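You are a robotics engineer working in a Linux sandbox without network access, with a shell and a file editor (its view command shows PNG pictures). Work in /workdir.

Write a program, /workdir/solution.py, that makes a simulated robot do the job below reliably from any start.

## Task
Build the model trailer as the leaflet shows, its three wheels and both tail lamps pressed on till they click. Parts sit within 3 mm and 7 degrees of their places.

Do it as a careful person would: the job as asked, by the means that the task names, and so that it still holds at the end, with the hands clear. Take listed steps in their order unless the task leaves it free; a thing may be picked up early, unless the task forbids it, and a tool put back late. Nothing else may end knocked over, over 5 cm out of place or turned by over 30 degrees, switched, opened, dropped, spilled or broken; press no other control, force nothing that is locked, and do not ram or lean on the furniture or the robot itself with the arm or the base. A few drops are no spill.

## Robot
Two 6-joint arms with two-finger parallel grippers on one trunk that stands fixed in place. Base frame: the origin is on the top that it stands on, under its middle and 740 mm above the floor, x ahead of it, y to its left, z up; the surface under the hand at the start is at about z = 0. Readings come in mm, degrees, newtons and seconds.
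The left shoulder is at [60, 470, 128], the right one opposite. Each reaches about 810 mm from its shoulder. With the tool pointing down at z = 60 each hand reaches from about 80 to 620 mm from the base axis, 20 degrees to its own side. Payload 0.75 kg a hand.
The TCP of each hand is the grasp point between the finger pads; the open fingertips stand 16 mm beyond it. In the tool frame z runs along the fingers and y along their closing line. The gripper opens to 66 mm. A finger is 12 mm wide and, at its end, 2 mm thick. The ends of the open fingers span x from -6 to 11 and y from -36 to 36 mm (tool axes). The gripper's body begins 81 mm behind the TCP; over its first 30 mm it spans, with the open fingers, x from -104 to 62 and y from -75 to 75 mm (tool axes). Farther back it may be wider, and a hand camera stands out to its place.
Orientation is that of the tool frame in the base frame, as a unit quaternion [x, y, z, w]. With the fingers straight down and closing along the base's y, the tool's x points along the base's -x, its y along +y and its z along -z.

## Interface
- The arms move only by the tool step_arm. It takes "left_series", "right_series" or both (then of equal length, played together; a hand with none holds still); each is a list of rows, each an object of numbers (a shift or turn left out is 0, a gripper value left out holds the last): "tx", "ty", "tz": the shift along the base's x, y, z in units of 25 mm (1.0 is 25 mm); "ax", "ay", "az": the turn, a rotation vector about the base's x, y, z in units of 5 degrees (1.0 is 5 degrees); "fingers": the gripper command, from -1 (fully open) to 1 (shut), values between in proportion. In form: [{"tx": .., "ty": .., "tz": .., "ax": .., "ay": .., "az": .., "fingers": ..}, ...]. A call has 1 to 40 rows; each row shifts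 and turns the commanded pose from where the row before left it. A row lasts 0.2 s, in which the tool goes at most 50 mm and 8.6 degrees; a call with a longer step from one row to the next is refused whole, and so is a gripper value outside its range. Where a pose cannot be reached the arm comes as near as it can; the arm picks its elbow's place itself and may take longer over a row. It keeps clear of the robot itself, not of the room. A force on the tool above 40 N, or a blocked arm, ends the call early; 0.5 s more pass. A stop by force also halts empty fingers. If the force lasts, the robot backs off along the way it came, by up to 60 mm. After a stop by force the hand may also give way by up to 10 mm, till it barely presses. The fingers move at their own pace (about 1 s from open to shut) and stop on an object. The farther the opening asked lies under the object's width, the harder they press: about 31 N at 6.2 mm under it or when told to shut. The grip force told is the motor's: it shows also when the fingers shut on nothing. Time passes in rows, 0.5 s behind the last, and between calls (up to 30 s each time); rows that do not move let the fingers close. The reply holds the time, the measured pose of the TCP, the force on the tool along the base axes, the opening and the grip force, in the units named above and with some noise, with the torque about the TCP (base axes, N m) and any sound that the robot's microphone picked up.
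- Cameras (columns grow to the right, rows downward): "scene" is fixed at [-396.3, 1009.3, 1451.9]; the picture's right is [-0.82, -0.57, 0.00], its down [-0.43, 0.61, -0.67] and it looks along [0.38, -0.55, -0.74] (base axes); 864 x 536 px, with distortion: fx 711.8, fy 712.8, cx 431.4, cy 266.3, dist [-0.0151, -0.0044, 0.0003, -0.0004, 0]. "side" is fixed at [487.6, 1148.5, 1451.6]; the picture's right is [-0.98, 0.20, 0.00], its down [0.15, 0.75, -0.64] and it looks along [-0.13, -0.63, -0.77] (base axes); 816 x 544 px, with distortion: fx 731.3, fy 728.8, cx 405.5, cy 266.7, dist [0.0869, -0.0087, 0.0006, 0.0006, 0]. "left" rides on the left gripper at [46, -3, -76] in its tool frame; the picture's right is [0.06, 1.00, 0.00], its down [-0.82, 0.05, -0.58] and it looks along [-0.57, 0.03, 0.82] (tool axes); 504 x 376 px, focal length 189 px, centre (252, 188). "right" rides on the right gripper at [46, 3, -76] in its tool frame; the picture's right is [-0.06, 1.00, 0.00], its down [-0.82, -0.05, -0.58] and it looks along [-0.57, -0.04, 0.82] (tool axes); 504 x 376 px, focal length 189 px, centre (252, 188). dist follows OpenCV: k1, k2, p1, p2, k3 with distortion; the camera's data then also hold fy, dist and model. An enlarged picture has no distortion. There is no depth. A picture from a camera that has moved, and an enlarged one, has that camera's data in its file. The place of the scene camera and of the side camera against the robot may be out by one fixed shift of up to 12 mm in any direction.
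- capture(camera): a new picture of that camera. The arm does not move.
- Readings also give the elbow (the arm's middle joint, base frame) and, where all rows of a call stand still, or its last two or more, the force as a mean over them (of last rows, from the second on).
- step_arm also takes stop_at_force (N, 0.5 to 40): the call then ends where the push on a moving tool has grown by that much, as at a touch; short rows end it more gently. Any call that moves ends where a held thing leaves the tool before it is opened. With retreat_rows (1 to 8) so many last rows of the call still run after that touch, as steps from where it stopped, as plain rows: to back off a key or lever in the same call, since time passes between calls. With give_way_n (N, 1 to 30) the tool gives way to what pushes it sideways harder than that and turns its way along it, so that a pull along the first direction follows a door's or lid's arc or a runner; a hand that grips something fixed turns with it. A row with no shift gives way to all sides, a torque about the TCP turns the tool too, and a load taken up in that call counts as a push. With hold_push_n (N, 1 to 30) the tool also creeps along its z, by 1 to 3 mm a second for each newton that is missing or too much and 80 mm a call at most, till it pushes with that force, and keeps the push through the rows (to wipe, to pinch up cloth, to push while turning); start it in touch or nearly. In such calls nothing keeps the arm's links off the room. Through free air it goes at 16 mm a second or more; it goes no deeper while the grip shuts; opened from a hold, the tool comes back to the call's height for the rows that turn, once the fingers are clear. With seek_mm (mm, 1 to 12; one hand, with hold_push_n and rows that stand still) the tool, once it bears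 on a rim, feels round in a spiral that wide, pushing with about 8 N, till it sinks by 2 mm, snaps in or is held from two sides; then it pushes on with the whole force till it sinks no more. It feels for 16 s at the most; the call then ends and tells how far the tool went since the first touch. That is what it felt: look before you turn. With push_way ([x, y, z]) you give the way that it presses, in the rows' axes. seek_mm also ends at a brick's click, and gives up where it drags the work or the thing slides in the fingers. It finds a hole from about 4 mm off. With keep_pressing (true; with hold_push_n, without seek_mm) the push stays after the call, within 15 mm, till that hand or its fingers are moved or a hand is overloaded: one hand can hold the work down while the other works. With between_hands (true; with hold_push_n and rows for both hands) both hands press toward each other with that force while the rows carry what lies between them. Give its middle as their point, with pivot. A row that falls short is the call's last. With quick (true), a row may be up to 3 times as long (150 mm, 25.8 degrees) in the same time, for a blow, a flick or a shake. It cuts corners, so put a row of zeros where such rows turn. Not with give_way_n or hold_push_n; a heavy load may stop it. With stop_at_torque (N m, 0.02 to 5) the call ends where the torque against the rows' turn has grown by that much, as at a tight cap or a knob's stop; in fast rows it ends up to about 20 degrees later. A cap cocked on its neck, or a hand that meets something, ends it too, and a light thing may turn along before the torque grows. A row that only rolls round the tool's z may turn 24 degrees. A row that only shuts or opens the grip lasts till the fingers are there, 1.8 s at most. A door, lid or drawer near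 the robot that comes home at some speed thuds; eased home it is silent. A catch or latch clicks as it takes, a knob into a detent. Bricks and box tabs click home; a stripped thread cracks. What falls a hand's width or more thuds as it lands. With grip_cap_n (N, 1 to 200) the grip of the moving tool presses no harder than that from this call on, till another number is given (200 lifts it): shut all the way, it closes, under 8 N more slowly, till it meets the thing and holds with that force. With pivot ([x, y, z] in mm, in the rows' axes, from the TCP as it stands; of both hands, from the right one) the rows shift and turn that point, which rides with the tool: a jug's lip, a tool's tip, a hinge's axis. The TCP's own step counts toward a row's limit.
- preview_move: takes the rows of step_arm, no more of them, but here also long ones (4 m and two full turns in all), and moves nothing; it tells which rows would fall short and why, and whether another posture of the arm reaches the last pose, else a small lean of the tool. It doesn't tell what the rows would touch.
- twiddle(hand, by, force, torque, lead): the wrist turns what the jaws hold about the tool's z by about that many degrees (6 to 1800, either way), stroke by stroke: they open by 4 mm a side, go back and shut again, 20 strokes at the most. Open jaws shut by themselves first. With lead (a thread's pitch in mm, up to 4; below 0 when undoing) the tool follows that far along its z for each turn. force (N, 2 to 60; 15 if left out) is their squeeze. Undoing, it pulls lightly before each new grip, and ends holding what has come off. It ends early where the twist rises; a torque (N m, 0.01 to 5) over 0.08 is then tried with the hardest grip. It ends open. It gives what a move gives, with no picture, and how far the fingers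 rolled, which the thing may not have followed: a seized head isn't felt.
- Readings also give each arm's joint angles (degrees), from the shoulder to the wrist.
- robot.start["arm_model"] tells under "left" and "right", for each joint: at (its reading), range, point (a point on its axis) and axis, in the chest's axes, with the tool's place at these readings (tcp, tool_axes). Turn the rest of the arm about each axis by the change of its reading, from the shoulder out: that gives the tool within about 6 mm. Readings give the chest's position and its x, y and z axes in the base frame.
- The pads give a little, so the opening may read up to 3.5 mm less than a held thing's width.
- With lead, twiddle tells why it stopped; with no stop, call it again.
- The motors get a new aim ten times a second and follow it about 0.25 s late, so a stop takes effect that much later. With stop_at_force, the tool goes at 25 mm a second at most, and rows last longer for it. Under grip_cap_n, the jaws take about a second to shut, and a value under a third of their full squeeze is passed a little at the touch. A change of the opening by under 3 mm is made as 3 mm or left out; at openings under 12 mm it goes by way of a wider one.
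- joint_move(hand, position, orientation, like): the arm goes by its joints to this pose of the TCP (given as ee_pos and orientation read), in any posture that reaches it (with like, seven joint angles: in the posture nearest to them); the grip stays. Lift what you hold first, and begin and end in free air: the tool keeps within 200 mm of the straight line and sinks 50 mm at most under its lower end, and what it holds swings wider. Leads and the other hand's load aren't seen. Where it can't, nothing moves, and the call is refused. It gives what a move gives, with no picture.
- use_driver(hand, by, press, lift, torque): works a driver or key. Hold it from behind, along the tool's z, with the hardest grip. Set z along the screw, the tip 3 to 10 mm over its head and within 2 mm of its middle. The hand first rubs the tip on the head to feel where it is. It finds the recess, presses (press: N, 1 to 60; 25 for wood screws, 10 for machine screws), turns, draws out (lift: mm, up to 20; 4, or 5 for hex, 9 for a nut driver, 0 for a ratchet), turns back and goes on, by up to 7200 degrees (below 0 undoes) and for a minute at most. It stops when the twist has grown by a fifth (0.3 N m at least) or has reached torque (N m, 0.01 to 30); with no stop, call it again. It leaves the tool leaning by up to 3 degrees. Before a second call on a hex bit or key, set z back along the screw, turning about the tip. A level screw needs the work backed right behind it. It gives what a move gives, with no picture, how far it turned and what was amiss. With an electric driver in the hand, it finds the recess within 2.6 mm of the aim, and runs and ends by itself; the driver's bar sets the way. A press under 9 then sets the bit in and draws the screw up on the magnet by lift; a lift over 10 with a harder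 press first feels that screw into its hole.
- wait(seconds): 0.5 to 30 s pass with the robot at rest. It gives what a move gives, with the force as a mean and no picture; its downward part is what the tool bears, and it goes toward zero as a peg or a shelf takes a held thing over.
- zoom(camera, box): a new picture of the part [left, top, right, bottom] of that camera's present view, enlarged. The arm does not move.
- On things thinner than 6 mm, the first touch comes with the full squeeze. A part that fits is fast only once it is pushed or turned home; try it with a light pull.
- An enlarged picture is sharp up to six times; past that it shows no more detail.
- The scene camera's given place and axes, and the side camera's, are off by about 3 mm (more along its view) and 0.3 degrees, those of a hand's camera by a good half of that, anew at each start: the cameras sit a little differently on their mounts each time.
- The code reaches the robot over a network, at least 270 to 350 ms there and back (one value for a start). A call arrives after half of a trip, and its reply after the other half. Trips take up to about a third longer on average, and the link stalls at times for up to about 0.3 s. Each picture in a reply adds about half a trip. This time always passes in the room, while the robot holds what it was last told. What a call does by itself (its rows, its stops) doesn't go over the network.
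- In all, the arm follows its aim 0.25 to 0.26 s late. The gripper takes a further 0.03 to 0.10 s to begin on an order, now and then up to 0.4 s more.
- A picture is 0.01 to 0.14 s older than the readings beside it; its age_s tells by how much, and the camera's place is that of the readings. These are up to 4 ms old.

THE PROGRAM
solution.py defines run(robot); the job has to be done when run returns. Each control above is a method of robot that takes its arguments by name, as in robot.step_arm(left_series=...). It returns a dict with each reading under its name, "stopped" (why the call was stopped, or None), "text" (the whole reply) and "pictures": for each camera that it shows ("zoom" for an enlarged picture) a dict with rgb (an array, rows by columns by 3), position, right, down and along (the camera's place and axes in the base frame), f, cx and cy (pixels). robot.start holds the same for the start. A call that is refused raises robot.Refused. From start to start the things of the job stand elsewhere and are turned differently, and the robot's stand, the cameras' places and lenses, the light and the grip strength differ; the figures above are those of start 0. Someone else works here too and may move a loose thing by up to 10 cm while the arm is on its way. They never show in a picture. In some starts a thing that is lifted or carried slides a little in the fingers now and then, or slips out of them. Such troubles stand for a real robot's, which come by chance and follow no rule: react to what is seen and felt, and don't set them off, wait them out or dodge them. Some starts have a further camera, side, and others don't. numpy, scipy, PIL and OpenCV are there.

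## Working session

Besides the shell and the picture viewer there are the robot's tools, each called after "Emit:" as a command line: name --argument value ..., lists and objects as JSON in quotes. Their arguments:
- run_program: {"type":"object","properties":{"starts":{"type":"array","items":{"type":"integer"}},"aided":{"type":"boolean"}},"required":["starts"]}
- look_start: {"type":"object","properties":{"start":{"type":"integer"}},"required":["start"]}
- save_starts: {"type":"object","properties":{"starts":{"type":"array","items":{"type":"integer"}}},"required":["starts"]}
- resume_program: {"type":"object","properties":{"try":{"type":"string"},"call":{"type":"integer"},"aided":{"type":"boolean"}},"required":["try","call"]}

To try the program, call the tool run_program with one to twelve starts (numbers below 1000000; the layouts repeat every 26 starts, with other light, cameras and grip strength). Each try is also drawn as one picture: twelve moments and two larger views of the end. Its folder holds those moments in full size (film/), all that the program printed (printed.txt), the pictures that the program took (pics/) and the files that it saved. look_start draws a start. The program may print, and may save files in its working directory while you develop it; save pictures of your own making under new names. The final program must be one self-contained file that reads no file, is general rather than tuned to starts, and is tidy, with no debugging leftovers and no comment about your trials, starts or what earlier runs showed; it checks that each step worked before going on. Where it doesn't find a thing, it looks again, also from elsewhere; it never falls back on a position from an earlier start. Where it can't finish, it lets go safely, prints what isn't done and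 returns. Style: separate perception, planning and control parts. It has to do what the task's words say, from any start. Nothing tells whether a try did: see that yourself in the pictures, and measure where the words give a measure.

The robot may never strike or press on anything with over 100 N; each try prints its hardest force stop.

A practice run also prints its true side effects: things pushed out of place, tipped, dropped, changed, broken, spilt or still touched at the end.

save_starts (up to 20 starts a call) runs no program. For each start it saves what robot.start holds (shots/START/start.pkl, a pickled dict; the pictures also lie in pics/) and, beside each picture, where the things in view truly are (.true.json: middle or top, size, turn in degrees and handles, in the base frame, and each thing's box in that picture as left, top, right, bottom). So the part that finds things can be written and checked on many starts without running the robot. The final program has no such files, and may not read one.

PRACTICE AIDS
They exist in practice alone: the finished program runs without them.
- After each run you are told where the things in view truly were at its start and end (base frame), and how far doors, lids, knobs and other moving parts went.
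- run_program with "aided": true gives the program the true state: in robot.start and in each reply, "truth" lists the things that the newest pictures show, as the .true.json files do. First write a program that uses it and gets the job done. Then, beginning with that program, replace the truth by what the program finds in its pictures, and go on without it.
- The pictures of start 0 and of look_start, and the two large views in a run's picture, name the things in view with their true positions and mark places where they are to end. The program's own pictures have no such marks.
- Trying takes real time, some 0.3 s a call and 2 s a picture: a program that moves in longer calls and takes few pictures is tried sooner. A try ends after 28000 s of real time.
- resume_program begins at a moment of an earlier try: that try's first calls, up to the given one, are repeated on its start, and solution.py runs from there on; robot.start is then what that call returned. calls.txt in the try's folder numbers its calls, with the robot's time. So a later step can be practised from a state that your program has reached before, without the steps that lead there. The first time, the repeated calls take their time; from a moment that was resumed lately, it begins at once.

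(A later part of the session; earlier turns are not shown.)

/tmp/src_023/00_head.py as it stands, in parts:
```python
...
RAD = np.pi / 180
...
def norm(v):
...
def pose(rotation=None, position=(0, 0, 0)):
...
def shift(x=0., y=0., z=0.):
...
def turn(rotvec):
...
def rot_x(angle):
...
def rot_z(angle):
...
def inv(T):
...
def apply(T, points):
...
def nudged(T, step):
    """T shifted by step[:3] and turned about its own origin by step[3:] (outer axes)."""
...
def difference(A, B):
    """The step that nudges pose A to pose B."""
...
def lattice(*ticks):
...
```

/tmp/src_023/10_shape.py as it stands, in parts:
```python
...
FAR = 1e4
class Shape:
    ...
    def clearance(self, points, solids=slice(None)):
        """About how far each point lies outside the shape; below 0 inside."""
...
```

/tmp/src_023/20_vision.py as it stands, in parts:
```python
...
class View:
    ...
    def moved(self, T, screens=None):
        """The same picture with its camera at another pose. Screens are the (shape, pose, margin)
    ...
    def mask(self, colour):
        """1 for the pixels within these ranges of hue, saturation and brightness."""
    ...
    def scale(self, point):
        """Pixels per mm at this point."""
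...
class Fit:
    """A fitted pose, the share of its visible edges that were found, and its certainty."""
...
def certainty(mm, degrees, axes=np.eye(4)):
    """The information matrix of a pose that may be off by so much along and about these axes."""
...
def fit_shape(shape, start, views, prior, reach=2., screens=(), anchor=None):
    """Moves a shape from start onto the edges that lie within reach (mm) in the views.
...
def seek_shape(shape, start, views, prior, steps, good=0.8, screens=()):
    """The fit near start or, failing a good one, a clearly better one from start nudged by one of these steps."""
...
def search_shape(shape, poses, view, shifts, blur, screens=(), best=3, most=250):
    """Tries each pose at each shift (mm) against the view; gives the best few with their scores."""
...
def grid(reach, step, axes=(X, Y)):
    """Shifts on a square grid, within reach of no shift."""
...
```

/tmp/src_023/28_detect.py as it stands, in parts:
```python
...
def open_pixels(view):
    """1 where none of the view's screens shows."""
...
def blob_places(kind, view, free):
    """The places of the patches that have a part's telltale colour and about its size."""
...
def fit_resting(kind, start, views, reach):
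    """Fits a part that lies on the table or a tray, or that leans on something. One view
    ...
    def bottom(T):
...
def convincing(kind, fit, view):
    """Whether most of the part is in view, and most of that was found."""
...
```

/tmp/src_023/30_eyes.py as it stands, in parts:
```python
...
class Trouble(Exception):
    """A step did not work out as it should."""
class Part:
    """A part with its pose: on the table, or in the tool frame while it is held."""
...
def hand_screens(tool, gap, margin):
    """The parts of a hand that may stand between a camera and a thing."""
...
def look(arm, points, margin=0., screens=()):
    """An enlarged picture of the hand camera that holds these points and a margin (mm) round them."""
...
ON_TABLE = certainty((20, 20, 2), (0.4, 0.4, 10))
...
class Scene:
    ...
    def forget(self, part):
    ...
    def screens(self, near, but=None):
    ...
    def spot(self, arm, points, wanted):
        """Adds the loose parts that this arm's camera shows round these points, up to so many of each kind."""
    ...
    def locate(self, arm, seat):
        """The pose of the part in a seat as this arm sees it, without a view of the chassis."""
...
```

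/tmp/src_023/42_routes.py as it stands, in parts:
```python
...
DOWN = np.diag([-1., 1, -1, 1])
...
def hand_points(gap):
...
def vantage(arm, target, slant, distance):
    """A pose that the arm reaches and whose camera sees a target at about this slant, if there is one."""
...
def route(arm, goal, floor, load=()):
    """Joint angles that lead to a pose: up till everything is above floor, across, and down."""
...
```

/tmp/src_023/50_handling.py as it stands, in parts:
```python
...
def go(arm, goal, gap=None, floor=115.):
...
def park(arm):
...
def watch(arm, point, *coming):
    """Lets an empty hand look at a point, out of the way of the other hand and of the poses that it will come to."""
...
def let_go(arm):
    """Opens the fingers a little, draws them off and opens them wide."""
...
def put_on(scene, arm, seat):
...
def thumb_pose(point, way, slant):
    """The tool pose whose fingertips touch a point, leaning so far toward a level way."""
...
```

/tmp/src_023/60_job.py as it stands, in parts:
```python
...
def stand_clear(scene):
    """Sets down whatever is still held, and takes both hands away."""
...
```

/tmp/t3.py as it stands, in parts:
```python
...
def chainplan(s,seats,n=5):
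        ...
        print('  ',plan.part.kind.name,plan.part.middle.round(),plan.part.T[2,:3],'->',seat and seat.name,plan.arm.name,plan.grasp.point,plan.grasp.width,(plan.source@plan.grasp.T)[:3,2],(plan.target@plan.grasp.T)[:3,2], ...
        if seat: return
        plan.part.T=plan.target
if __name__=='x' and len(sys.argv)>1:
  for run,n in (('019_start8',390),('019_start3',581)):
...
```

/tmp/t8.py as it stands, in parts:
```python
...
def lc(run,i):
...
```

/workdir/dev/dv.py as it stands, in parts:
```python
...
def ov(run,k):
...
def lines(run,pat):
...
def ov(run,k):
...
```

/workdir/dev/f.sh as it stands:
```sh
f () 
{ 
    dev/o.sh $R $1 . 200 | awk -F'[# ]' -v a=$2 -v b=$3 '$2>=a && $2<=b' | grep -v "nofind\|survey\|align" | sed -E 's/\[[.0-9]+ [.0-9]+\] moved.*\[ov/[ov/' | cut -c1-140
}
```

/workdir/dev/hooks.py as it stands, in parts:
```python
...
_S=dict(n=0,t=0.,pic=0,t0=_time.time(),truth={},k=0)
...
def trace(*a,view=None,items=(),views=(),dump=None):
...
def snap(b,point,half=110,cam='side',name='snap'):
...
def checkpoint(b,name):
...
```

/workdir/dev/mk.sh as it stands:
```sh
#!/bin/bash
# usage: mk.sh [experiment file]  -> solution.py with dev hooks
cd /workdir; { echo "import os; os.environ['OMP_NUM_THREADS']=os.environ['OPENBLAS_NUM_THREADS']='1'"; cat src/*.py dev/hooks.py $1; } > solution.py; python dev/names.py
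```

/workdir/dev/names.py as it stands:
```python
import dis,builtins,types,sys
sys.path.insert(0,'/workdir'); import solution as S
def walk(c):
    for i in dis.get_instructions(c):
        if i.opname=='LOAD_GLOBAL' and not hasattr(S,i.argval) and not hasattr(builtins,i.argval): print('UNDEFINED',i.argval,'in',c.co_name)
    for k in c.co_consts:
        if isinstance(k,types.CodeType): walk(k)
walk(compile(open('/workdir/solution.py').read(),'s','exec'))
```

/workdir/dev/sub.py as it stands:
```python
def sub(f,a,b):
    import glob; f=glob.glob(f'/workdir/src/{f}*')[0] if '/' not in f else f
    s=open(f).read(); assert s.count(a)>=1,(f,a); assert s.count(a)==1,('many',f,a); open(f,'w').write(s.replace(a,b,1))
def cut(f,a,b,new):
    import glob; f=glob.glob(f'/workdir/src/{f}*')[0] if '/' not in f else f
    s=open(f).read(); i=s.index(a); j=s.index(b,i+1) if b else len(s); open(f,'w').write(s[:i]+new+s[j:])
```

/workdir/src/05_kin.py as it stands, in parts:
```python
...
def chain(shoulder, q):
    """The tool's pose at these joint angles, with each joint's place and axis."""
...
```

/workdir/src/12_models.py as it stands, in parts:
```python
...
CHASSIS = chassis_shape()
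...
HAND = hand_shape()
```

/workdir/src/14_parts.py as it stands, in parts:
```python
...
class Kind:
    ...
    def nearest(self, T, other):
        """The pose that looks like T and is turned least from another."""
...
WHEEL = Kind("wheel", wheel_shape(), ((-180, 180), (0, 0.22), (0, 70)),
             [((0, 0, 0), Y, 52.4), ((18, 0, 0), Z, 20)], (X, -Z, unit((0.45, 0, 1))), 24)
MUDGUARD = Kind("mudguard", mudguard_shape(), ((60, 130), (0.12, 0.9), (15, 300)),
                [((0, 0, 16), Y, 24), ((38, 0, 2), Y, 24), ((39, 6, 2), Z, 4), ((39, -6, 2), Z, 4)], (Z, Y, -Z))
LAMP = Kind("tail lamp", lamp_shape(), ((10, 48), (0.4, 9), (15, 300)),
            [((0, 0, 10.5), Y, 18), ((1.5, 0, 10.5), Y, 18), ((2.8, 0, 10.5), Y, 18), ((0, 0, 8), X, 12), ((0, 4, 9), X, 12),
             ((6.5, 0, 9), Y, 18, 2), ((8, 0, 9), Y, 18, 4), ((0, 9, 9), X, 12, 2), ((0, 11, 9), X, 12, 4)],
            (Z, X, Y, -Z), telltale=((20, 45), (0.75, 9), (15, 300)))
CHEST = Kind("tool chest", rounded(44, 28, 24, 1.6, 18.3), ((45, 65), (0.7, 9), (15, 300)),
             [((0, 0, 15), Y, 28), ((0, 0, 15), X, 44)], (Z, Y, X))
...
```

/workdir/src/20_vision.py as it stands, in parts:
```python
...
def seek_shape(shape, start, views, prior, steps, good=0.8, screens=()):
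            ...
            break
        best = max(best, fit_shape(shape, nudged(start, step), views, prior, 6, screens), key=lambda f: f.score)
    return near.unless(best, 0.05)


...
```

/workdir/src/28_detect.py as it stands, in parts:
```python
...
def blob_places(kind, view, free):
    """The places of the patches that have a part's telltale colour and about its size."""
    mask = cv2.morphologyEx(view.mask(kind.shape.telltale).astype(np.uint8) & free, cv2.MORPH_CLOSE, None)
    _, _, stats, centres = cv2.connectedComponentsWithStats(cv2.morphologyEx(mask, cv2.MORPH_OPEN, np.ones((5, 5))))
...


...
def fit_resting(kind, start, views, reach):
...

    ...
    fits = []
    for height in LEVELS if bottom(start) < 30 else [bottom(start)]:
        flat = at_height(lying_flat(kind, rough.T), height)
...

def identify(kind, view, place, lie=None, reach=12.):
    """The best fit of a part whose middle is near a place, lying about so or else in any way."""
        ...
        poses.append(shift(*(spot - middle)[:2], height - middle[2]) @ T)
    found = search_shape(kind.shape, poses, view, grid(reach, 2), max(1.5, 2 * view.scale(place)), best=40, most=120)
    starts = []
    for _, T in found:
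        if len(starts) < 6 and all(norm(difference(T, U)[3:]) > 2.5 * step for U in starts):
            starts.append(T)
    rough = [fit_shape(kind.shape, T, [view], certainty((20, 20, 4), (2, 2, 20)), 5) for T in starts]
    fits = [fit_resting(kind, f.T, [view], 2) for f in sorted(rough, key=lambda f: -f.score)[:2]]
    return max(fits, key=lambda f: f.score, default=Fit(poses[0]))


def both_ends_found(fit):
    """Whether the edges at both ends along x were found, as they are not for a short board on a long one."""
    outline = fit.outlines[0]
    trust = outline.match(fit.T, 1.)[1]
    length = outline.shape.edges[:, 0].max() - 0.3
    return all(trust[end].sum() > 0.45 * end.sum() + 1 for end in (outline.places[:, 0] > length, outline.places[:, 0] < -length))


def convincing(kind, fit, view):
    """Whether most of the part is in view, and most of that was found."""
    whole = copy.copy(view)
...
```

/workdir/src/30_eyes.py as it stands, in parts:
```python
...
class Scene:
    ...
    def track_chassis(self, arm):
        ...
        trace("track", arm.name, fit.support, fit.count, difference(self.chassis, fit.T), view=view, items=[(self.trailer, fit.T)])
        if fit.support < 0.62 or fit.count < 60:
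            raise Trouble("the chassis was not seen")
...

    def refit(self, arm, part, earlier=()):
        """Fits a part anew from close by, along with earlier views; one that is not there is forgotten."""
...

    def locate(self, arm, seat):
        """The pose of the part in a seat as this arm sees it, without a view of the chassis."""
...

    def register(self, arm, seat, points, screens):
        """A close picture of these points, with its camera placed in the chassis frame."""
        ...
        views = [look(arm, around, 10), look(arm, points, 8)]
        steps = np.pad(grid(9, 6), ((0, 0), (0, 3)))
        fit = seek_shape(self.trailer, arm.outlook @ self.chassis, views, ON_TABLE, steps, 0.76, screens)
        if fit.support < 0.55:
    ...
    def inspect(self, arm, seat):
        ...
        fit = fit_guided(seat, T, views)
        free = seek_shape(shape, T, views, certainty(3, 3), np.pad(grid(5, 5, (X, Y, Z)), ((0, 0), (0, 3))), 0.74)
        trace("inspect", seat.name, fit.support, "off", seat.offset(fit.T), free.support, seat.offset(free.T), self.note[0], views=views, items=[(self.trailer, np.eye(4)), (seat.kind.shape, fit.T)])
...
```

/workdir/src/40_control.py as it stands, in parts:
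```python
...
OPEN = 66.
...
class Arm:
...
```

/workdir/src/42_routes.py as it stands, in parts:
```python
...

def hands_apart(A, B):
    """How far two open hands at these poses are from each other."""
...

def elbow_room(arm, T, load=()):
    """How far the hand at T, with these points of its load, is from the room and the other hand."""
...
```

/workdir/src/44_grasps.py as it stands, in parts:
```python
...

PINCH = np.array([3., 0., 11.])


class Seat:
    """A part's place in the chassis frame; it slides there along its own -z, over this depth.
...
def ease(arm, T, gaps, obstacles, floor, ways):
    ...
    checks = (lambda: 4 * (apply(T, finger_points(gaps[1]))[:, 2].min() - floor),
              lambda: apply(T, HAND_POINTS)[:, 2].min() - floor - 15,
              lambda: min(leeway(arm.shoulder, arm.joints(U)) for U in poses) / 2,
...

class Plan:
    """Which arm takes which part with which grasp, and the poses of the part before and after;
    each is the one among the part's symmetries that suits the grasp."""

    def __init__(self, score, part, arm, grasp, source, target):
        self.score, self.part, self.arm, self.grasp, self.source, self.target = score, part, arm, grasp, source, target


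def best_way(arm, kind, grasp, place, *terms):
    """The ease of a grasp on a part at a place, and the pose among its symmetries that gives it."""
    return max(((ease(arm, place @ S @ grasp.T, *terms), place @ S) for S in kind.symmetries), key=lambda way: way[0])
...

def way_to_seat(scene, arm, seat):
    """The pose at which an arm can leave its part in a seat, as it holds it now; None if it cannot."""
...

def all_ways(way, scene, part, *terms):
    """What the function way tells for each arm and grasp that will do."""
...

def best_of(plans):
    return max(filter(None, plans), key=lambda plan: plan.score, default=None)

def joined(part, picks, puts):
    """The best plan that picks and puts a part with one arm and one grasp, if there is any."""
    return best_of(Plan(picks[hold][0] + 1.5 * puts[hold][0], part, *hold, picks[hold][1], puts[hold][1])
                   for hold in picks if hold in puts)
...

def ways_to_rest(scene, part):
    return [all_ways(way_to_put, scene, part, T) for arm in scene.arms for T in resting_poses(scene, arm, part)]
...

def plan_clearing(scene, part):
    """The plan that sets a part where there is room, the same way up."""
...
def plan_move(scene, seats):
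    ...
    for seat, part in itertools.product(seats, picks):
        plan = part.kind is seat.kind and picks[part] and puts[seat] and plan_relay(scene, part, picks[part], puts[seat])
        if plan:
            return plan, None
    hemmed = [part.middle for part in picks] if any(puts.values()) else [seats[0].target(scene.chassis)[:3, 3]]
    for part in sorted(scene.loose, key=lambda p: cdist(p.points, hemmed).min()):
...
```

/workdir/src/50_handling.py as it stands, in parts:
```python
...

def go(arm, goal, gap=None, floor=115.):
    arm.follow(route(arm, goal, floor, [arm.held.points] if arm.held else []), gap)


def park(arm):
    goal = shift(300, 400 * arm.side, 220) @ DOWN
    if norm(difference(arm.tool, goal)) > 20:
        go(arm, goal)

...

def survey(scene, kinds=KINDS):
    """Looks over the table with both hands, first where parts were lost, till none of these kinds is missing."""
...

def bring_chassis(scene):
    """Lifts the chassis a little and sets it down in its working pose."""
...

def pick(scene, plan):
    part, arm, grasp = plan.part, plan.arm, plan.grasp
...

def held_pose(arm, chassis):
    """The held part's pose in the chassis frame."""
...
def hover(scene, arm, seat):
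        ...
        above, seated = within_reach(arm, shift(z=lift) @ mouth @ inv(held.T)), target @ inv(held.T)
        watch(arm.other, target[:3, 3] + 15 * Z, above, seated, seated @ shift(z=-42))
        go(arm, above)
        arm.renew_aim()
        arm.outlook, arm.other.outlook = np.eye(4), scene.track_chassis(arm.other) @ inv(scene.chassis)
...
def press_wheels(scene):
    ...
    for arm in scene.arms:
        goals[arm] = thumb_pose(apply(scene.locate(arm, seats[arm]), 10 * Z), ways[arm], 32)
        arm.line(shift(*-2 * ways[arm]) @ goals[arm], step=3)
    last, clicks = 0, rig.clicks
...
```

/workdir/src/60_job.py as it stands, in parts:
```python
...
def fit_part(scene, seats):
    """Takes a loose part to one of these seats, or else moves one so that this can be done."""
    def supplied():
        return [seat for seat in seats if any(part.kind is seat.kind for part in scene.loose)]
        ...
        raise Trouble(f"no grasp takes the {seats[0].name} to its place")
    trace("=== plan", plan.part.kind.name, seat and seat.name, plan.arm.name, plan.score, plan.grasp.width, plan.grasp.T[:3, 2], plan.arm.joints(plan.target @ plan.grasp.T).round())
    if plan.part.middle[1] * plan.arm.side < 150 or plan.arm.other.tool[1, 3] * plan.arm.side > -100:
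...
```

```bash
cd /workdir; cat > /tmp/e.py <<'EOF'
exec(open('/workdir/dev/sub.py').read())
cut('44','class Plan:','def best_way','''class Plan:
    """Which arm takes which part with which grasp, and the poses of the part before and after; each is the
    one among the part's symmetries that suits the grasp. By a sequel the other arm takes the part over."""

    def __init__(self, score, part, arm, grasp, source, target, sequel=None):
        self.score, self.part, self.arm, self.grasp = score, part, arm, grasp
        self.source, self.target, self.sequel = source, target, sequel


''')
cut('44','def all_ways','def best_of','''def all_ways(way, scene, part, *terms, holds=None):
    """What the function way tells for each hold, an arm with a grasp, that will do."""
    holds = holds or itertools.product(scene.arms, GRASPS[part.kind])
    ways = {(arm, grasp): way(scene, arm, part, grasp, *terms) for arm, grasp in holds}
    return {hold: way for hold, way in ways.items() if way[0] > 0}


''')
sub('44','def joined(part, picks, puts):','def joined(part, picks, puts, sequel=None):')
sub('44','picks[hold][1], puts[hold][1])','picks[hold][1], puts[hold][1], sequel)')
sub('44','def way_to_seat(','''def way_to_offer(scene, arm, part, grasp, sequel):
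    """The ease of holding a part out for the other arm's plan, and the part's best pose there."""
    taker = sequel.source @ sequel.grasp.T
    obstacles = [(shape, T) for shape, T, _ in hand_screens(taker, pick_opening(sequel.grasp), 0)[:2]]
    score, T = best_way(arm, part.kind, grasp, sequel.source, (grasp.width, drop_opening(grasp)), obstacles, 0, [])
    return min(score - grasp.frailty * FAR, bodies_apart(taker, T @ grasp.T) - 10), T


def way_to_seat(''')
cut('44','def ways_to_rest','def plan_clearing','''def plan_relay(scene, part, picks, ends):
    """The first of the fewest moves over the table that lead from these ways to pick to any of these ways to end."""
    def best_onward(ways):
        plans = [(plan.score + score, plan) for score, onward in stations if (plan := joined(part, ways, onward))]
        return max(plans, key=lambda p: p[0], default=(0, None))

    spots = [T for arm in scene.arms for T in resting_poses(scene, arm, part)]
    for holds, moves in ((dict.fromkeys(itertools.chain(picks, *ends)), 1), (None, 3)):
        stations, rests = [(0, ways) for ways in ends], [all_ways(way_to_put, scene, part, T, holds=holds) for T in spots]
        for _ in range(moves):
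            stations = [(score, ways) for ways in rests if (score := best_onward(ways)[0])]
            if plan := best_onward(picks)[1]:
                return plan
    return None


def plan_hand_over(scene, part, picks, puts):
    """The plan that passes a part to a hand that has one of these ways to put it, or a first move toward that."""
    offers = {}
    for taker in scene.arms:
        grasps = sorted((grasp for arm, grasp in puts if arm is taker), key=lambda grasp: -puts[taker, grasp][0])
        for grasp, slant, roll in itertools.product(grasps[:3], (40, 55), range(0, 360, 90)):
            T = shift(*MEETING) @ rot_x(-slant * taker.side) @ DOWN @ rot_z(roll)
            if ease(taker, T, (grasp.width, OPEN), [], 0, [-90 * T[:3, 2], -90 * T[:3, 2] - 40 * Z]) > 0:
                sequel = Plan(0, part, taker, grasp, T @ inv(grasp.T), puts[taker, grasp][1])
                offers[sequel] = all_ways(way_to_offer, scene, part, sequel, holds=[(taker.other, g) for g in GRASPS[part.kind]])
    return (best_of(joined(part, picks, ways, sequel) for sequel, ways in offers.items())
            or plan_relay(scene, part, picks, offers.values()))


''')
sub('44','''        plan = part.kind is seat.kind and picks[part] and puts[seat] and plan_relay(scene, part, picks[part], puts[seat])
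        if plan:
            return plan, None
''','''        if part.kind is seat.kind and picks[part] and puts[seat]:
            plan = plan_relay(scene, part, picks[part], [puts[seat]]) or plan_hand_over(scene, part, picks[part], puts[seat])
            if plan:
                return plan, plan.sequel and seat
''')
sub('44','''PINCH = np.array([3., 0., 11.])
''','''PINCH = np.array([3., 0., 11.])
# Where one hand passes a part to the other.
MEETING = np.array([270., -110., 190.])
''')
cut('42','def hands_apart','def elbow_room','''def bodies_apart(A, B):
    """How far the body of a hand at either pose is from an open hand at the other."""
    return min(HAND.clearance(apply(T, hand_points(OPEN))).min() for T in (inv(A) @ B, inv(B) @ A))


def hands_apart(A, B):
    """How far two open hands at these poses are from each other."""
    return min(bodies_apart(A, B), cdist(apply(A, hand_points(OPEN)), apply(B, hand_points(OPEN))).min() - 5)


''')
cut('50','def go(','def park','''def go(arm, goal, gap=None, floor=115.):
    path = route(arm, goal, floor, [arm.held.points] if arm.held else [])
    if min(hands_apart(arm.calibration.tool(q), arm.other.tool) for q in path) < min(2, hands_apart(arm.tool, arm.other.tool) - 5):
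        raise Trouble("the other hand is in the way")
    arm.follow(path, gap)


''')
cut('50','def pick(','def held_pose','''def close_on(arm, part, grasp):
    """Brings the open fingers round a part and shuts them."""
    goal = part.T @ grasp.T
    arm.line(goal @ shift(z=-22), goal, step=5)
    miss = difference(arm.tool, goal)
    if norm(miss[:3]) > 1:
        arm.inch(arm.tool[:3, 3], miss)
    arm.grip(0)
    trace("gripped", arm.gap, grasp.width, "miss", miss[:3], difference(arm.tool, goal)[:3])
    if not -4 < arm.gap - grasp.width < 1.5:
        raise Trouble(f"the grip missed the {part.kind.name}")
    arm.held = Part(part.kind, grasp.centred(inv(arm.tool) @ part.T), grasp)


def pick(scene, plan):
    part, arm, grasp = plan.part, plan.arm, plan.grasp

    def refit(*earlier):
        view = scene.refit(arm, part, earlier)
        if norm(difference(plan.source @ grasp.T, part.T @ grasp.T)) > 18:
            raise Trouble(f"the {part.kind.name} lies otherwise than it seemed")
        return view

    part.T = plan.source
    go(arm, side_view(scene, arm, part, grasp), OPEN)
    aside = refit()
    arm.line(part.T @ grasp.T @ shift(z=-40), gap=pick_opening(grasp))
    arm.renew_aim()
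    refit(aside)
    close_on(arm, part, grasp)
    scene.loose.remove(part)
    arm.line(shift(z=25) @ arm.tool, step=5)


def hand_over(scene, plan):
    """Holds a part out to the other hand, which takes it."""
    giver, taker, grasp, kind = plan.arm, plan.sequel.arm, plan.sequel.grasp, plan.part.kind
    park(taker)
    go(giver, plan.target @ inv(giver.held.T))
    T = kind.nearest(giver.tool @ giver.held.T, plan.sequel.source)
    go(taker, shift(z=-40) @ T @ grasp.T @ shift(z=-90), OPEN)
    T = scene.locate(taker, kind, T, certainty(8, 4), grid(8, 8, (X, Y, Z)))
    taker.grip(pick_opening(grasp))
    before = T @ grasp.T @ shift(z=-40)
    taker.line(before)
    try:
        close_on(taker, Part(kind, scene.locate(taker, kind, T, certainty(2, 1))), grasp)
    except Trouble:
        taker.grip(pick_opening(grasp))
        taker.line(before)
        raise
    let_go(giver)
    park(giver)


''')
sub('50','''        watch(arm.other, target[:3, 3] + 15 * Z, above, seated, seated @ shift(z=-42))
        go(arm, above)
''','''        sight = target[:3, 3] + 15 * Z, above, seated, seated @ shift(z=-42)
        if arm.tool[1, 3] * arm.side > -40:
            watch(arm.other, *sight)
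        else:
            park(arm.other)
        go(arm, above)
        watch(arm.other, *sight)
''')
sub('50','''        goals[arm] = thumb_pose(apply(scene.locate(arm, seats[arm]), 10 * Z), ways[arm], 32)
''','''        wheel = scene.locate(arm, WHEEL, scene.chassis @ scene.mounted[seats[arm]], certainty(3, 0.5))
        goals[arm] = thumb_pose(apply(wheel, 10 * Z), ways[arm], 32)
''')
cut('30','    def locate(','    def register','''    def locate(self, arm, kind, T, prior, shifts=()):
        """The pose of a part near T as this arm sees it, without a view of the chassis."""
        view = look(arm, apply(T, kind.points), 12, [(CHASSIS, self.chassis, 0.)])
        fit = seek_shape(kind.shape, T, [view], prior, shifts)
        trace("locate", kind.name, fit.support, difference(T, fit.T), view=view, items=[(kind.shape, fit.T)])
        if fit.support < 0.5:
            raise Trouble(f"the {kind.name} is not where it was expected")
        return fit.T

''')
sub('20','''nudged(start, step), views''','''nudged(start, np.pad(step, (0, 6 - len(step)))), views''')
sub('30','''        steps = np.pad(grid(9, 6), ((0, 0), (0, 3)))
        fit = seek_shape(self.trailer, arm.outlook @ self.chassis, views, ON_TABLE, steps,''','''        fit = seek_shape(self.trailer, arm.outlook @ self.chassis, views, ON_TABLE, grid(9, 6),''')
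sub('30','np.pad(grid(5, 5, (X, Y, Z)), ((0, 0), (0, 3)))','grid(5, 5, (X, Y, Z))')
sub('60','''    if seat:
        put_on(scene, plan.arm, seat)
''','''    if plan.sequel:
        hand_over(scene, plan)
    if seat:
        put_on(scene, (plan.sequel or plan).arm, seat)
''')
EOF
python /tmp/e.py; dev/mk.sh /tmp/x.py; cat > /tmp/t12.py <<'EOF'
import sys; src=open('/tmp/t8.py').read().split('if len(sys.argv)')[0]; exec(src)
s=lc('023_start41',3); chainplan(s,LEAFLET[2][1:])
s=lc('023_start44',5); chainplan(s,LEAFLET[5])
for i,kind,r,spots in ((6,LONG_BOARD,1,((200,180,30),(250,-150,100))),(7,SHORT_BOARD,1,((380,150,70),(150,200,0))),(1,MUDGUARD,1,((150,200,30),)),(1,MUDGUARD,2,((150,200,30),)),(2,LAMP,3,((200,-150,0),)),(0,WHEEL,1,((150,200,0),)),(5,WHEEL,1,((150,200,0),))):
  for x,y,a in spots:
    s=lc('023_start44',i); s.loose=[p for p in s.loose if p.kind is not kind]+[Part(kind,shift(x,y)@rot_z(a)@kind.rests[r])]
    if i==0: s.chassis=s.work_pose
    print(kind.name,r); chainplan(s,LEAFLET[i][-1:])
EOF
python /tmp/t12.py 2>&1 | cut -c1-200
```

```text
   tail lamp [ 174. -433.   13.] [-0.  0.  1.] -> None right [0. 9. 9.] 12 [-0.38  0.02 -0.92] [-0.38  0.   -0.92] [ 180. -130.    0.] [0. 0. 1.] 3.2s
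   tail lamp [ 180. -130.    8.] [0. 0. 1.] -> right tail lamp left [ 2.8  0.  10.5] 18 [-0.   -0.26 -0.97] [ 0.26 -0.01 -0.97] [152.  -3.  46.] [0. 0. 1.] 3.0s
   wheel [238. 391.  32.] [1. 0. 0.] -> None left [0. 0. 0.] 52.4 [-0.13  0.   -0.99] [ 0.07  0.11 -0.99] [133. 185.  26.] [-1. -0.  0.] 50.4s
   wheel [130. 180.  26.] [-1. -0.  0.] -> spare wheel left [0. 0. 0.] 52.4 [-0.35 -0.61 -0.71] [-0.5  -0.5  -0.71] [388.  21.  57.] [0. 0. 1.] 2.5s
long board 1
   long board [208. 166.   2.] [0. 1. 0.] -> right side board left [-30.    3.8  16. ] 32 [-0. -0. -1.] [-0.   -0.57 -0.82] [270. -83. 171.] [0.07 0.82 0.57] 12.2s
long board 1
   long board [ 266. -147.    2.] [0. 1. 0.] -> right side board right [-30.    3.8  16. ] 32 [ 0. -0. -1.] [ 0.    0.57 -0.82] [ 270. -137.  171.] [0.07 0.82 0.57] 10.1s
short board 1
   short board [395. 145.   2.] [0. 1. 0.] -> rear end board left [-30.    3.8  16. ] 32 [ 0. -0. -1.] [-0.   -0.57 -0.82] [270. -83. 171.] [0.07 0.82 0.57] 12.8s
short board 1
   short board [150. 184.   2.] [0. 1. 0.] -> rear end board left [-30.    3.8  16. ] 32 [-0. -0. -1.] [-0.   -0.57 -0.82] [270. -83. 171.] [0.07 0.82 0.57] 13.6s
mudguard 1
   mudguard [154. 192.  12.] [0. 1. 0.] -> right mudguard left [39.  6.  2.] 4 [-0. -0. -1.] [-0.   -0.57 -0.82] [269. -88. 175.] [0.07 0.82 0.57] 25.4s
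mudguard 2
   mudguard [150. 200.   9.] [ 0.  0. -1.] -> right mudguard right [38.  0.  2.] 24 [ 0.69  0.4  -0.61] [-0.    0.91 -0.42] [ 270. -135.  179.] [ 0.89 -0.    0.46] 22.1s
tail lamp 3
  NO PLAN
wheel 1
   wheel [150. 200.  16.] [ 0.  0. -1.] -> None left [0. 0. 0.] 52.4 [-0.5  -0.5  -0.71] [-0.71  0.   -0.71] [125. 180.  26.] [-1. -0.  0.] 40.3s
   wheel [130. 180.  26.] [-1. -0.  0.] -> right wheel left [18.  0.  0.] 20 [-0.  0. -1.] [-0. -0. -1.] [237. -45.  28.] [1. 0. 0.] 1.9s
wheel 1
   wheel [150. 200.  16.] [ 0.  0. -1.] -> None left [0. 0. 0.] 52.4 [-0.5  -0.5  -0.71] [ 0.61  0.35 -0.71] [135. 183.  26.] [-1. -0.  0.] 73.8s
   wheel [130. 180.  26.] [-1. -0.  0.] -> spare wheel left [0. 0. 0.] 52.4 [-0.61 -0.35 -0.71] [-0.5  -0.5  -0.71] [388.  21.  57.] [0. 0. 1.] 3.1s
```

```bash
cd /workdir; cat > /tmp/e.py <<'EOF'
exec(open('/workdir/dev/sub.py').read())
sub('14','''((0, 0, 8), X, 12), ((0, 4, 9), X, 12),
             ((6.5''','''((2.8, 0, 5), Y, 18), ((0, 0, 8), X, 12),
             ((0, 4, 9), X, 12), ((6.5''')
sub('44','- floor - 15','- floor - 11')
EOF
python /tmp/e.py; dev/mk.sh /tmp/x.py; cat > /tmp/t12.py <<'EOF'
import sys; src=open('/tmp/t8.py').read().split('if len(sys.argv)')[0]; exec(src)
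for i,kind,rs in ((2,LAMP,(1,2,3)),(3,CHEST,(1,2)),(4,CAN,(1,2)),(4,BOTTLE,(1,))):
  for r in rs:
    s=lc('023_start44',i); s.loose=[p for p in s.loose if p.kind is not kind]+[Part(kind,shift(200,-130)@rot_z(20)@kind.rests[r])]
    print(kind.name,r); chainplan(s,[x for x in LEAFLET[i] if x.kind is kind][-1:])
EOF
python /tmp/t12.py 2>&1 | cut -c1-200; grep -B3 -h "held thing left" runs/02[0-2]*/out.txt | cut -c1-150
```

```text
tail lamp 1
   tail lamp [ 193. -133.    6.] [1. 0. 0.] -> None right [ 2.8  0.  10.5] 18 [ 0.57  0.21 -0.79] [ 0.69  0.4  -0.61] [130. 170.   0.] [0. 0. 1.] 10.6s
   tail lamp [130. 170.   8.] [0. 0. 1.] -> right tail lamp left [ 2.8  0.  10.5] 18 [-0.22 -0.13 -0.97] [ 0.26 -0.   -0.97] [155. -15.  46.] [0. 0. 1.] 3.9s
tail lamp 2
   tail lamp [ 203. -137.    9.] [0. 1. 0.] -> None right [0. 4. 9.] 12 [ 0.  0. -1.] [ 0.  0. -1.] [ 187. -126.    9.] [0. 1. 0.] 66.0s
   tail lamp [ 180. -130.    9.] [0. 1. 0.] -> None right [0. 4. 9.] 12 [ 0.69  0.4  -0.61] [ 0.61 -0.   -0.79] [ 180. -130.    0.] [0. 0. 1.] 8.8s
   tail lamp [ 180. -130.    8.] [0. 0. 1.] -> right tail lamp right [ 2.8  0.  10.5] 18 [ 0.    0.26 -0.97] [ 0.26 -0.   -0.97] [155. -15.  46.] [0. 0. 1.] 3.6s
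tail lamp 3
   tail lamp [ 200. -130.    8.] [ 0.  0. -1.] -> None right [2.8 0.  5. ] 18 [ 0.75  0.27 -0.61] [-0.61  0.   -0.79] [ 188. -130.    6.] [1. 0. 0.] 56.9s
   tail lamp [ 180. -130.    6.] [1. 0. 0.] -> None right [ 2.8  0.  10.5] 18 [ 0.61  0.   -0.79] [ 0.69  0.4  -0.61] [130. 170.   0.] [0. 0. 1.] 7.6s
   tail lamp [130. 170.   8.] [0. 0. 1.] -> right tail lamp left [ 2.8  0.  10.5] 18 [-0.22 -0.13 -0.97] [ 0.26 -0.   -0.97] [155. -15.  46.] [0. 0. 1.] 3.1s
tool chest 1
   tool chest [ 204. -141.   14.] [0. 1. 0.] -> tool chest right [ 0.  0. 15.] 44 [-0.21  0.57 -0.79] [-0.    0.79 -0.61] [244.  20.  47.] [0. 0. 1.] 0.6s
tool chest 2
   tool chest [ 189. -134.   22.] [1. 0. 0.] -> tool chest right [ 0.  0. 15.] 28 [ 0.75  0.27 -0.61] [ 0.61  0.   -0.79] [244.  20.  47.] [0. 0. 1.] 0.6s
jerry can 1
   jerry can [ 181. -137.    7.] [1. 0. 0.] -> None right [ 2.  0. 25.] 29 [ 0.66  0.24 -0.71] [ 0.61  0.35 -0.71] [ 170. -140.    0.] [0. 0. 1.] 6.2s
   jerry can [ 170. -140.   20.] [0. 0. 1.] -> right jerry can right [ 2.  0. 25.] 29 [ 0.  0. -1.] [ 0.  0. -1.] [343. -10.  47.] [0. 0. 1.] 1.0s
jerry can 2
   jerry can [ 207. -149.   15.] [0. 1. 0.] -> None right [ 0.  0. 25.] 14 [-0.27  0.75 -0.61] [-0.61  0.   -0.79] [ 170. -140.    0.] [0. 0. 1.] 6.3s
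   jerry can [ 170. -140.   20.] [0. 0. 1.] -> right jerry can right [ 2.  0. 25.] 29 [ 0.  0. -1.] [ 0.  0. -1.] [343. -10.  47.] [0. 0. 1.] 1.0s
gas bottle 1
   gas bottle [ 182. -136.   10.] [1. 0. 0.] -> gas bottle right [ 0.  0. 20.] 20 [ 0.66  0.24 -0.71] [-0.35  0.61 -0.71] [343.  20.  47.] [0. 0. 1.] 2.3s
#114 218s refit wheel 0.93 [ 0.01 -0.18  0.49  0.    0.02  0.01] bottom 7.18 [ov60]
#117 224s gripped 19.40 20 miss [-0.45 -0.86  0.65] [ 1.16 -1.41  0.47] moved [ 0.61 -0.89  0.32]
#118 227s hold 13.73
#119 230s TEXT stopped in row 9 (left hand): the held thing left the tool; the commanded pose is now the measured one heard: thud
#120 231s TROUBLE the robot stopped: stopped in row 9 (left hand): the held thing left the tool; the commanded pose is now the measured one
--
#948 1407s refit roof rack 0.88 [ 0.18  0.07  0.   -0.03  0.    0.02] bottom 15.21 [ov222]
#951 1414s gripped 9.00 10 miss [ 1.   -0.57 -0.6 ] [0.67 1.29 1.35] moved [ 0.2  0.1 -0. ]
#952 1416s hold 15.77
#953 1422s TEXT stopped in row 22 (right hand): the held thing left the tool; the commanded pose is now the measured one 
#954 1423s TROUBLE the robot stopped: stopped in row 22 (right hand): the held thing left the tool; the commanded pose is now the measured one
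```

```bash
cd /workdir; cat > /tmp/e.py <<'EOF'
exec(open('/workdir/dev/sub.py').read())
cut('28','    found = search_shape(kind.shape, poses, view, grid(reach, 2)','def both_ends_found','''    found = search_shape(kind.shape, poses, view, grid(reach, 2), max(1.5, 2 * view.scale(place)), best=40, most=120)
    rough = [fit_shape(kind.shape, T, [view], certainty((20, 20, 4), (2, 2, 20)), 5) for T in distinct(found, 2.5 * step)[:6]]
    fits = [fit_resting(kind, f.T, [view], 2) for f in sorted(rough, key=lambda f: -f.score)[:2]]
    return max(fits, key=lambda f: f.score, default=Fit(poses[0]))


def identify_fallen(kind, view, place):
    """Fits of a part that may lie at any height and slant, near the line of sight to a place."""
    sight, step = place - view.T[:3, 3], 1.5 + kind.radius / 30
    lies = [rot_z(yaw) @ turn(tilt) @ rest for rest in kind.rests for tilt in grid(40, 20)
            for yaw in np.arange(0, 360, 2.2 * step / kind.radius / RAD)]
    poses = [shift(*place + sight * (height - place[2]) / sight[2] - apply(T, kind.middle)) @ T
             for T in lies for height in np.linspace(15, 100, 3 + int(kind.radius / 40))]
    found = search_shape(kind.shape, poses, view.moved(view.T), grid(max(6, 0.6 * kind.radius), step),
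                         max(1.5, step * view.scale(place)), best=300, most=120)
    rough = [fit_shape(kind.shape, T, [view], certainty(15, 12), 3 * step) for T in distinct(found, 15)[:25]]
    return [fit_shape(kind.shape, fit.T, [view], certainty(10, 6), 2.5) for fit in rough]


''')
sub('28','def identify(kind,','''def distinct(found, degrees):
    """The poses of a search, less those that are turned by under so much from a better one."""
    poses = []
    for _, T in found:
        if all(norm(difference(T, U)[3:]) > degrees for U in poses):
            poses.append(T)
    return poses


def identify(kind,''')
sub('28','view.mask(kind.shape.telltale).astype','view.mask(kind.shape.telltale or kind.shape.colour).astype')
sub('30','''        if fit.support < 0.62 or fit.count < 60:''','''        if fit.support < (0.5 if norm(difference(self.chassis, fit.T)) < 6 else 0.62) or fit.count < 60:''')
sub('30','''    def refit(self,''','''    def spot_fallen(self, arm, kind, point):
        """Adds a part that has fallen near this point, maybe on the trailer or aslant, if this arm's camera shows it."""
        alike = [(s.kind.shape, self.chassis @ T, 0.5) for s, T in self.mounted.items() if s.kind.shape.colour == kind.shape.colour]
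        view = look(arm, point + grid(130, 65), 0, alike + [(p.kind.shape, p.T, 0.5) for p in self.loose])
        blobs = [place for place, _ in blob_places(kind, view, open_pixels(view))]
        for place in sorted(blobs, key=lambda place: norm(place - point))[:2] + [point]:
            close = look(arm, place, 1.8 * kind.radius + 10, self.screens(place))
            fits = [fit for fit in identify_fallen(kind, close, place) if self.has_room(kind, fit.T)]
            fit = max(fits, key=lambda f: f.score * convincing(kind, f, close), default=Fit(np.eye(4)))
            trace("fallen", kind.name, fit.count and convincing(kind, fit, close), fit.support, apply(fit.T, kind.middle), fit.T[2, :3], view=close, items=[(kind.shape, fit.T)], dump=place)
            if convincing(kind, fit, close):
                self.loose.append(Part(kind, fit.T))
                return

    def has_room(self, kind, T):
        """Whether a part could be about at T, for the table and the trailer."""
        points = apply(T, kind.points)
        return points[:, 2].min() > -15 and np.mean(self.trailer.clearance(apply(inv(self.chassis), points)) < 2.5) < 0.6

    def refit(self,''')
sub('28','else [bottom(start)]:','else [bottom(rough.T)]:')
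cut('50','def survey(','def bring_chassis','''def overlook(arm, target, slant):
    """Brings the hand to where it looks down on a target, if it can."""
    if norm(arm.other.tool[:2, 3] - target[:2]) < 350:
        park(arm.other)
    goal = vantage(arm, target, slant, 330)
    if goal is not None:
        go(arm, goal, OPEN)
    return goal is not None


def survey(scene, kinds=KINDS):
    """Looks over the table with both hands, first where parts were lost, till none of these kinds is missing."""
    def missing():
        return [kind for kind in kinds if missing_parts(scene)[kind]]

    views = [(arm, place * (1, 1, 0), slant, True) for place in scene.last_places[::-1] for slant in (5, 35)
             for arm in sorted(scene.arms, key=lambda a: norm(a.shoulder - place))]
    views += [(arm, apply(shift(*arm.shoulder[:2]) @ rot_z(-azimuth * arm.side), radius * X), slant, False)
              for radius, azimuth, slant in SURVEY_VIEWS for arm in scene.arms[::-1]]
    for arm, target, slant, lost_there in views:
        if missing() and overlook(arm, target, slant):
            around = apply(pose(arm.tool[:3, :3], target), lattice((-110, 110), (-200, 200), (0,)))
            scene.spot(arm, around, missing_parts(scene))
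            for kind in missing() if lost_there else ():
                scene.spot_fallen(arm, kind, target)
    if not missing():
        scene.last_places = []


''')
cut('60','    def supplied():','    trace("=== plan"','''    survey(scene, {seat.kind for seat in seats})
    supplied = [seat for seat in seats if any(part.kind is seat.kind for part in scene.loose)]
    if not supplied:
        raise Trouble(f"no {seats[0].kind.name} was found")
    plan, seat = plan_move(scene, supplied)
    if not plan:
        for part in [part for part in scene.loose if part.kind is supplied[0].kind]:
            scene.forget(part)
        raise Trouble(f"no grasp takes the {supplied[0].name} to its place")
''')
EOF
python /tmp/e.py; grep -n "def moved" -A8 src/20_vision.py; cat > /tmp/xd.py <<'EOF'
PATIENCE=6
_do=do_step
def do_step(scene,seats):
    _S['scene']=scene
    if seats is LEAFLET[0]: trace('missing',{k.name:n for k,n in missing_parts(scene).items() if n}); checkpoint(scene,'surveyed')
    _S['armed']=_S['rng'].random()<0.75; _S['nf']=0
    try: _do(scene,seats); ok=True
    except (Trouble,KeyboardInterrupt):
        ok=False; stand_clear(scene); _S['bad']=_S.get('bad',0)+1; scene.last_places=[]
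    trace('DONE',seats[0].name,ok,'wall',round(_time.time()-_S['t0']),'cpu',round(_time.process_time()),'pics',_S['pic']); checkpoint(scene,seats[0].name)
    if _S.get('bad',0)>=3: raise Trouble('steps failed')
_go=go
def go(arm,goal,gap=None,floor=115.):
    if arm.held and _S.get('armed'):
        _S['armed']=False
        path=route(arm,goal,floor,[arm.held.points]); ways=np.clip(np.diff([arm.q]+list(path),axis=0)/0.02,-1,1)
        rows=arm.rows([arm.command(q,w) for q,w in zip(path,ways)])[:40]; k=int(_S['rng'].integers(1,len(rows)))
        rows[k][0]['fingers']=finger_order(arm.held.grasp.width+10); arm.rig.step({arm:rows[:k+2]})
        arm.rig.step({arm:[({},arm.aim)]*3}); arm.grip(0); arm.relax()
        p=arm.tool[:3,3]*(1,1,0.2); snap(_S['scene'],p,130,'scene',f'DROP {arm.held.kind.name} row {k}/{len(rows)} {arm.tool[:3,3].round()} gap {arm.gap}')
        checkpoint(_S['scene'],'dropped'); raise Trouble('dropped by the test')
    _go(arm,goal,gap,floor)
_sv=survey
def survey(scene,kinds=KINDS):
    _sv(scene,kinds)
    if kinds is not KINDS and any(missing_parts(scene)[k] for k in kinds):
        _S['nf']+=1; trace('NOTFOUND')
        if _S['nf']>=2 or not any(p.kind in kinds for p in scene.loose): raise KeyboardInterrupt
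    else: SURVEY_VIEWS[5:]=[]
_run=run
def run(robot):
    _S['rng']=np.random.default_rng(int(abs(sum(robot.start['left_ee_pos'])+sum(robot.start['right_contact_force']))*10))
    try: _run(robot)
    except Exception: trace(_tb.format_exc())
EOF
dev/mk.sh /tmp/xd.py; R=22; . dev/f.sh; f 37 953 1000 | cut -c1-150 | head -20; sed -n 1,200p dev/dv.py | cut -c1-220
```

```text
29:    def moved(self, T, screens=None):
30-        """The same picture with its camera at another pose. Screens are the (shape, pose, margin)
31-        of things that block the view."""
32-        view = copy.copy(self)
33-        view.T = T
34-        view.screens = self.screens if screens is None else list(screens)
35-        return view
36-
37-    def chroma(self):
#953 1422s TEXT stopped in row 22 (right hand): the held thing left the tool; the commanded pose is now the measured one 
#954 1423s TROUBLE the robot stopped: stopped in row 22 (right hand): the held thing left the tool; the commanded pose is now the measured o
#966 1445s track left .68 371 [-.25 -.47 -.1 .07 -. -.06] [ov223]
import os
os.environ['OMP_NUM_THREADS']=os.environ['OPENBLAS_NUM_THREADS']='1'
import sys,glob,pickle,time,pickle as _pickle; sys.path.insert(0,'/workdir/dev')
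for _f in sorted(glob.glob('/workdir/src/*.py')): exec(compile(open(_f).read(),_f,'exec'))
from view import load,bright,sheet
np.set_printoptions(precision=2,suppress=True,linewidth=200)
def draw(view,items,scale=1,screens=(),im=None):
    if im is None:
        im=bright(view.rgb).copy()
        if scale!=1: im=cv2.resize(im,None,fx=scale,fy=scale,interpolation=cv2.INTER_CUBIC)
    for shape,T in items:
        o=Outline(shape,T,view,[s for s in screens if s[0] is not shape])
        if len(o.places)==0: continue
        o.measure(T,4); e,t=o.match(T,1.0)
        for p,w in zip((o.origin+0.5)*scale-0.5,t):
            cv2.circle(im,(int(p[0]*16),int(p[1]*16)),16,(0,255,0) if w>0.5 else (255,0,0),-1,cv2.LINE_AA,4)
    return im
def readpose(r,h): return pose(Rotation.from_quat(r[h+'_orientation']).as_matrix(),r[h+'_ee_pos'])
def truth_chassis(truth):
    t=[t for t in truth if 'chassis' in t['name']][0]
    return shift(*t['centre'][:2])@rot_z(t['yaw'])@shift(57)
def bundle(build,g,free,obs,rounds=(2.,1.2,0.8,0.5,0.35,0.3,0.3),prior=certainty(20,5),psig=1.):
    """obs: list of [T,views,screens]; refines parameters g[free] and the poses"""
    g=dict(g)
    for mm in rounds:
        S=build(g); D=[]
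        for k in free:
            for e in(1e-3,-1e-3):
                S2=build({**g,k:g[k]+e})
                if S2.edges.shape==S.edges.shape: break
            D.append(((S2.edges[:,:3]-S.edges[:,:3])/e,(S2.edges[:,12]-S.edges[:,12])/e))
        DP=np.array([d[0] for d in D]); DR=np.array([d[1] for d in D])
        H=np.eye(len(free))/psig**2; b=np.zeros(len(free))
        for ob in obs:
            pr=ob[3] if len(ob)>3 else prior
            f=fit_shape(S,ob[0],ob[1],pr,0.6,ob[2],anchor=ob[4] if len(ob)>4 else None); T=ob[0]=f.T
            A=np.zeros((6+len(free),)*2); a=np.zeros(6+len(free)); A[:6,:6]=pr
            if len(ob)>4: a[:6]=pr@difference(T,ob[4])
            for o in f.outlines:
                sc=o.view.f/np.median((apply(T,o.places)-o.view.T[:3,3])@o.view.T[:3,2]); sp=max(0.7,mm*0.6*sc)
                o.measure(T,2.2*sp+1); e,t=o.match(T,sp); J=o.slopes(T); pl=J[:,:3]@T[:3,:3]
                Jp=((DP[:,o.rows]+DR[:,o.rows,None]*o.out)*pl).sum(2).T
                J=np.hstack([J,Jp]); W=J.T*(t*o.weights/(2*sp)**2); A+=W@J; a+=W@e
            K=np.linalg.solve(A[:6,:6],np.c_[A[:6,6:],a[:6]])
            H+=A[6:,6:]-A[6:,:6]@K[:,:-1]; b+=a[6:]-A[6:,:6]@K[:,-1]
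        d=np.linalg.solve(H,b)
        for k,x in zip(free,d): g[k]+=x
    sd=np.sqrt(np.diag(np.linalg.inv(H)))
    print(', '.join(f'{k}={g[k]:.2f}'+('?' if s>0.15 else '') for k,s in zip(free,sd)))
    return g
def log(run):
    L=[]
    with open(f'/workdir/runs/{run}/log.pkl','rb') as f:
        while True:
            try: L.append(pickle.load(f))
            except EOFError: return L
def raw(run,n):
    p=pickle.load(open(f'/workdir/runs/{run}/raw/{n}.pkl','rb')); p['rgb']=cv2.imdecode(p['rgb'],1); return p
def ov(run,k):
    d=pickle.load(open(f'/workdir/runs/{run}/ov/{k}.pkl','rb')); V=[]
    for n,T,scr in d['views']:
        p=raw(run,n); v=View(p).moved(T,[(s,U,g) for s,(U,g) in zip([FINGERS[1],FINGERS[-1],HAND]*2,scr)]); v.truth=p['truth']; V.append(v)
    return V,d['poses'],d
exec(open("/workdir/dev/hooks.py").read().split("def record")[1].split("\n",2)[2]); _S={}
def trace(*a,**k): pass
def record(*a): pass
SH={'left':np.array([60,470,128.]),'right':np.array([60,-470,128.])}
def moves(run):
    L=[]
    with open(f'/workdir/runs/{run}/moves.pkl','rb') as f:
        while True:
            try: L.append(pickle.load(f))
            except EOFError: return L
import re
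def lines(run,pat):
    L=open(f'/workdir/runs/{run}/out.txt').read().replace('\n     ',' ')
    return [(int(m.group(1)),l) for l in L.split('\n') if re.search(pat,l) for m in [re.search(r'\[ov(\d+)\]',l)] if m]
_ov=ov; _C={}
def ov(run,k):
    V,P,d=_ov(run,k)
    for i,v in enumerate(V):
        for n,b,U,g in d.get('more',[[]]*9)[i]: s=Shape(); s.normals,s.bounds=n,b; v.screens.append((s,U,g))
        if 'casts' in d: v.cast=d['casts'][i]
        else: v.cast={'010_start6':-.01+0.02j,'010_start7':.05+.045j,'010_start16':.02+.04j}.get(run,.05+.05j)
    return V,P,d
```

```bash
cd /workdir; cat > /tmp/e.py <<'EOF'
exec(open('/workdir/dev/sub.py').read())
sub('28','view.moved(view.T), grid(max','view.moved(view.T, ()), grid(max')
sub('30','< 2.5) < 0.6','< 1.5) < 0.7')
EOF
python /tmp/e.py; dev/mk.sh /tmp/xd.py; cat > /tmp/t22.py <<'EOF'
exec(open('/workdir/dev/dv.py').read())
run='022_start37'
for k,l in lines(run,'track|survey')[-14:][:3]:
    V,P,d=ov(run,k); v=V[0]; t=time.time()
    fits=identify_fallen(RACK,v,np.array([250.,0,80])); f=max(fits,key=lambda f:f.score); print(l[:40],f.support,f.T[:3,3],f.T[2,:3],convincing(RACK,f,v),time.time()-t)
EOF
python /tmp/t22.py
```

```text
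Traceback (most recent call last):
  File "/tmp/t22.py", line 5, in <module>
    fits=identify_fallen(RACK,v,np.array([250.,0,80])); f=max(fits,key=lambda f:f.score); print(l[:40],f.support,f.T[:3,3],f.T[2,:3],convincing(RACK,f,v),time.time()-t)
                                                          ~~~^^^^^^^^^^^^^^^^^^^^^^^^^^^
ValueError: max() iterable argument is empty
```

```bash
cd /workdir; sed -i "s/lines(run,'track|survey')\[-14:\]\[:3\]/[x for x in lines(run,'track|survey') if x[0]>=223][:4]/" /tmp/t22.py; python /tmp/t22.py
```

```text
#966 1445s track left 0.68 371 [-0.25 -0 0.9585239491150406 [254.44  12.08  79.14] [-0. -0.  1.] True 17.692447423934937
#972 1455s survey left [ov227] 0.8834728546748863 [254.44  12.11  78.81] [ 0.01 -0.    1.  ] True 18.39710283279419
#978 1467s survey right [ov231] 0.8871572685913904 [254.69  12.18  79.12] [-0.   -0.01  1.  ] True 18.569150686264038
#984 1479s survey left [ov235] 0.8926097811441044 [254.38  12.37  78.93] [-0.  0.  1.] True 16.994853496551514
```

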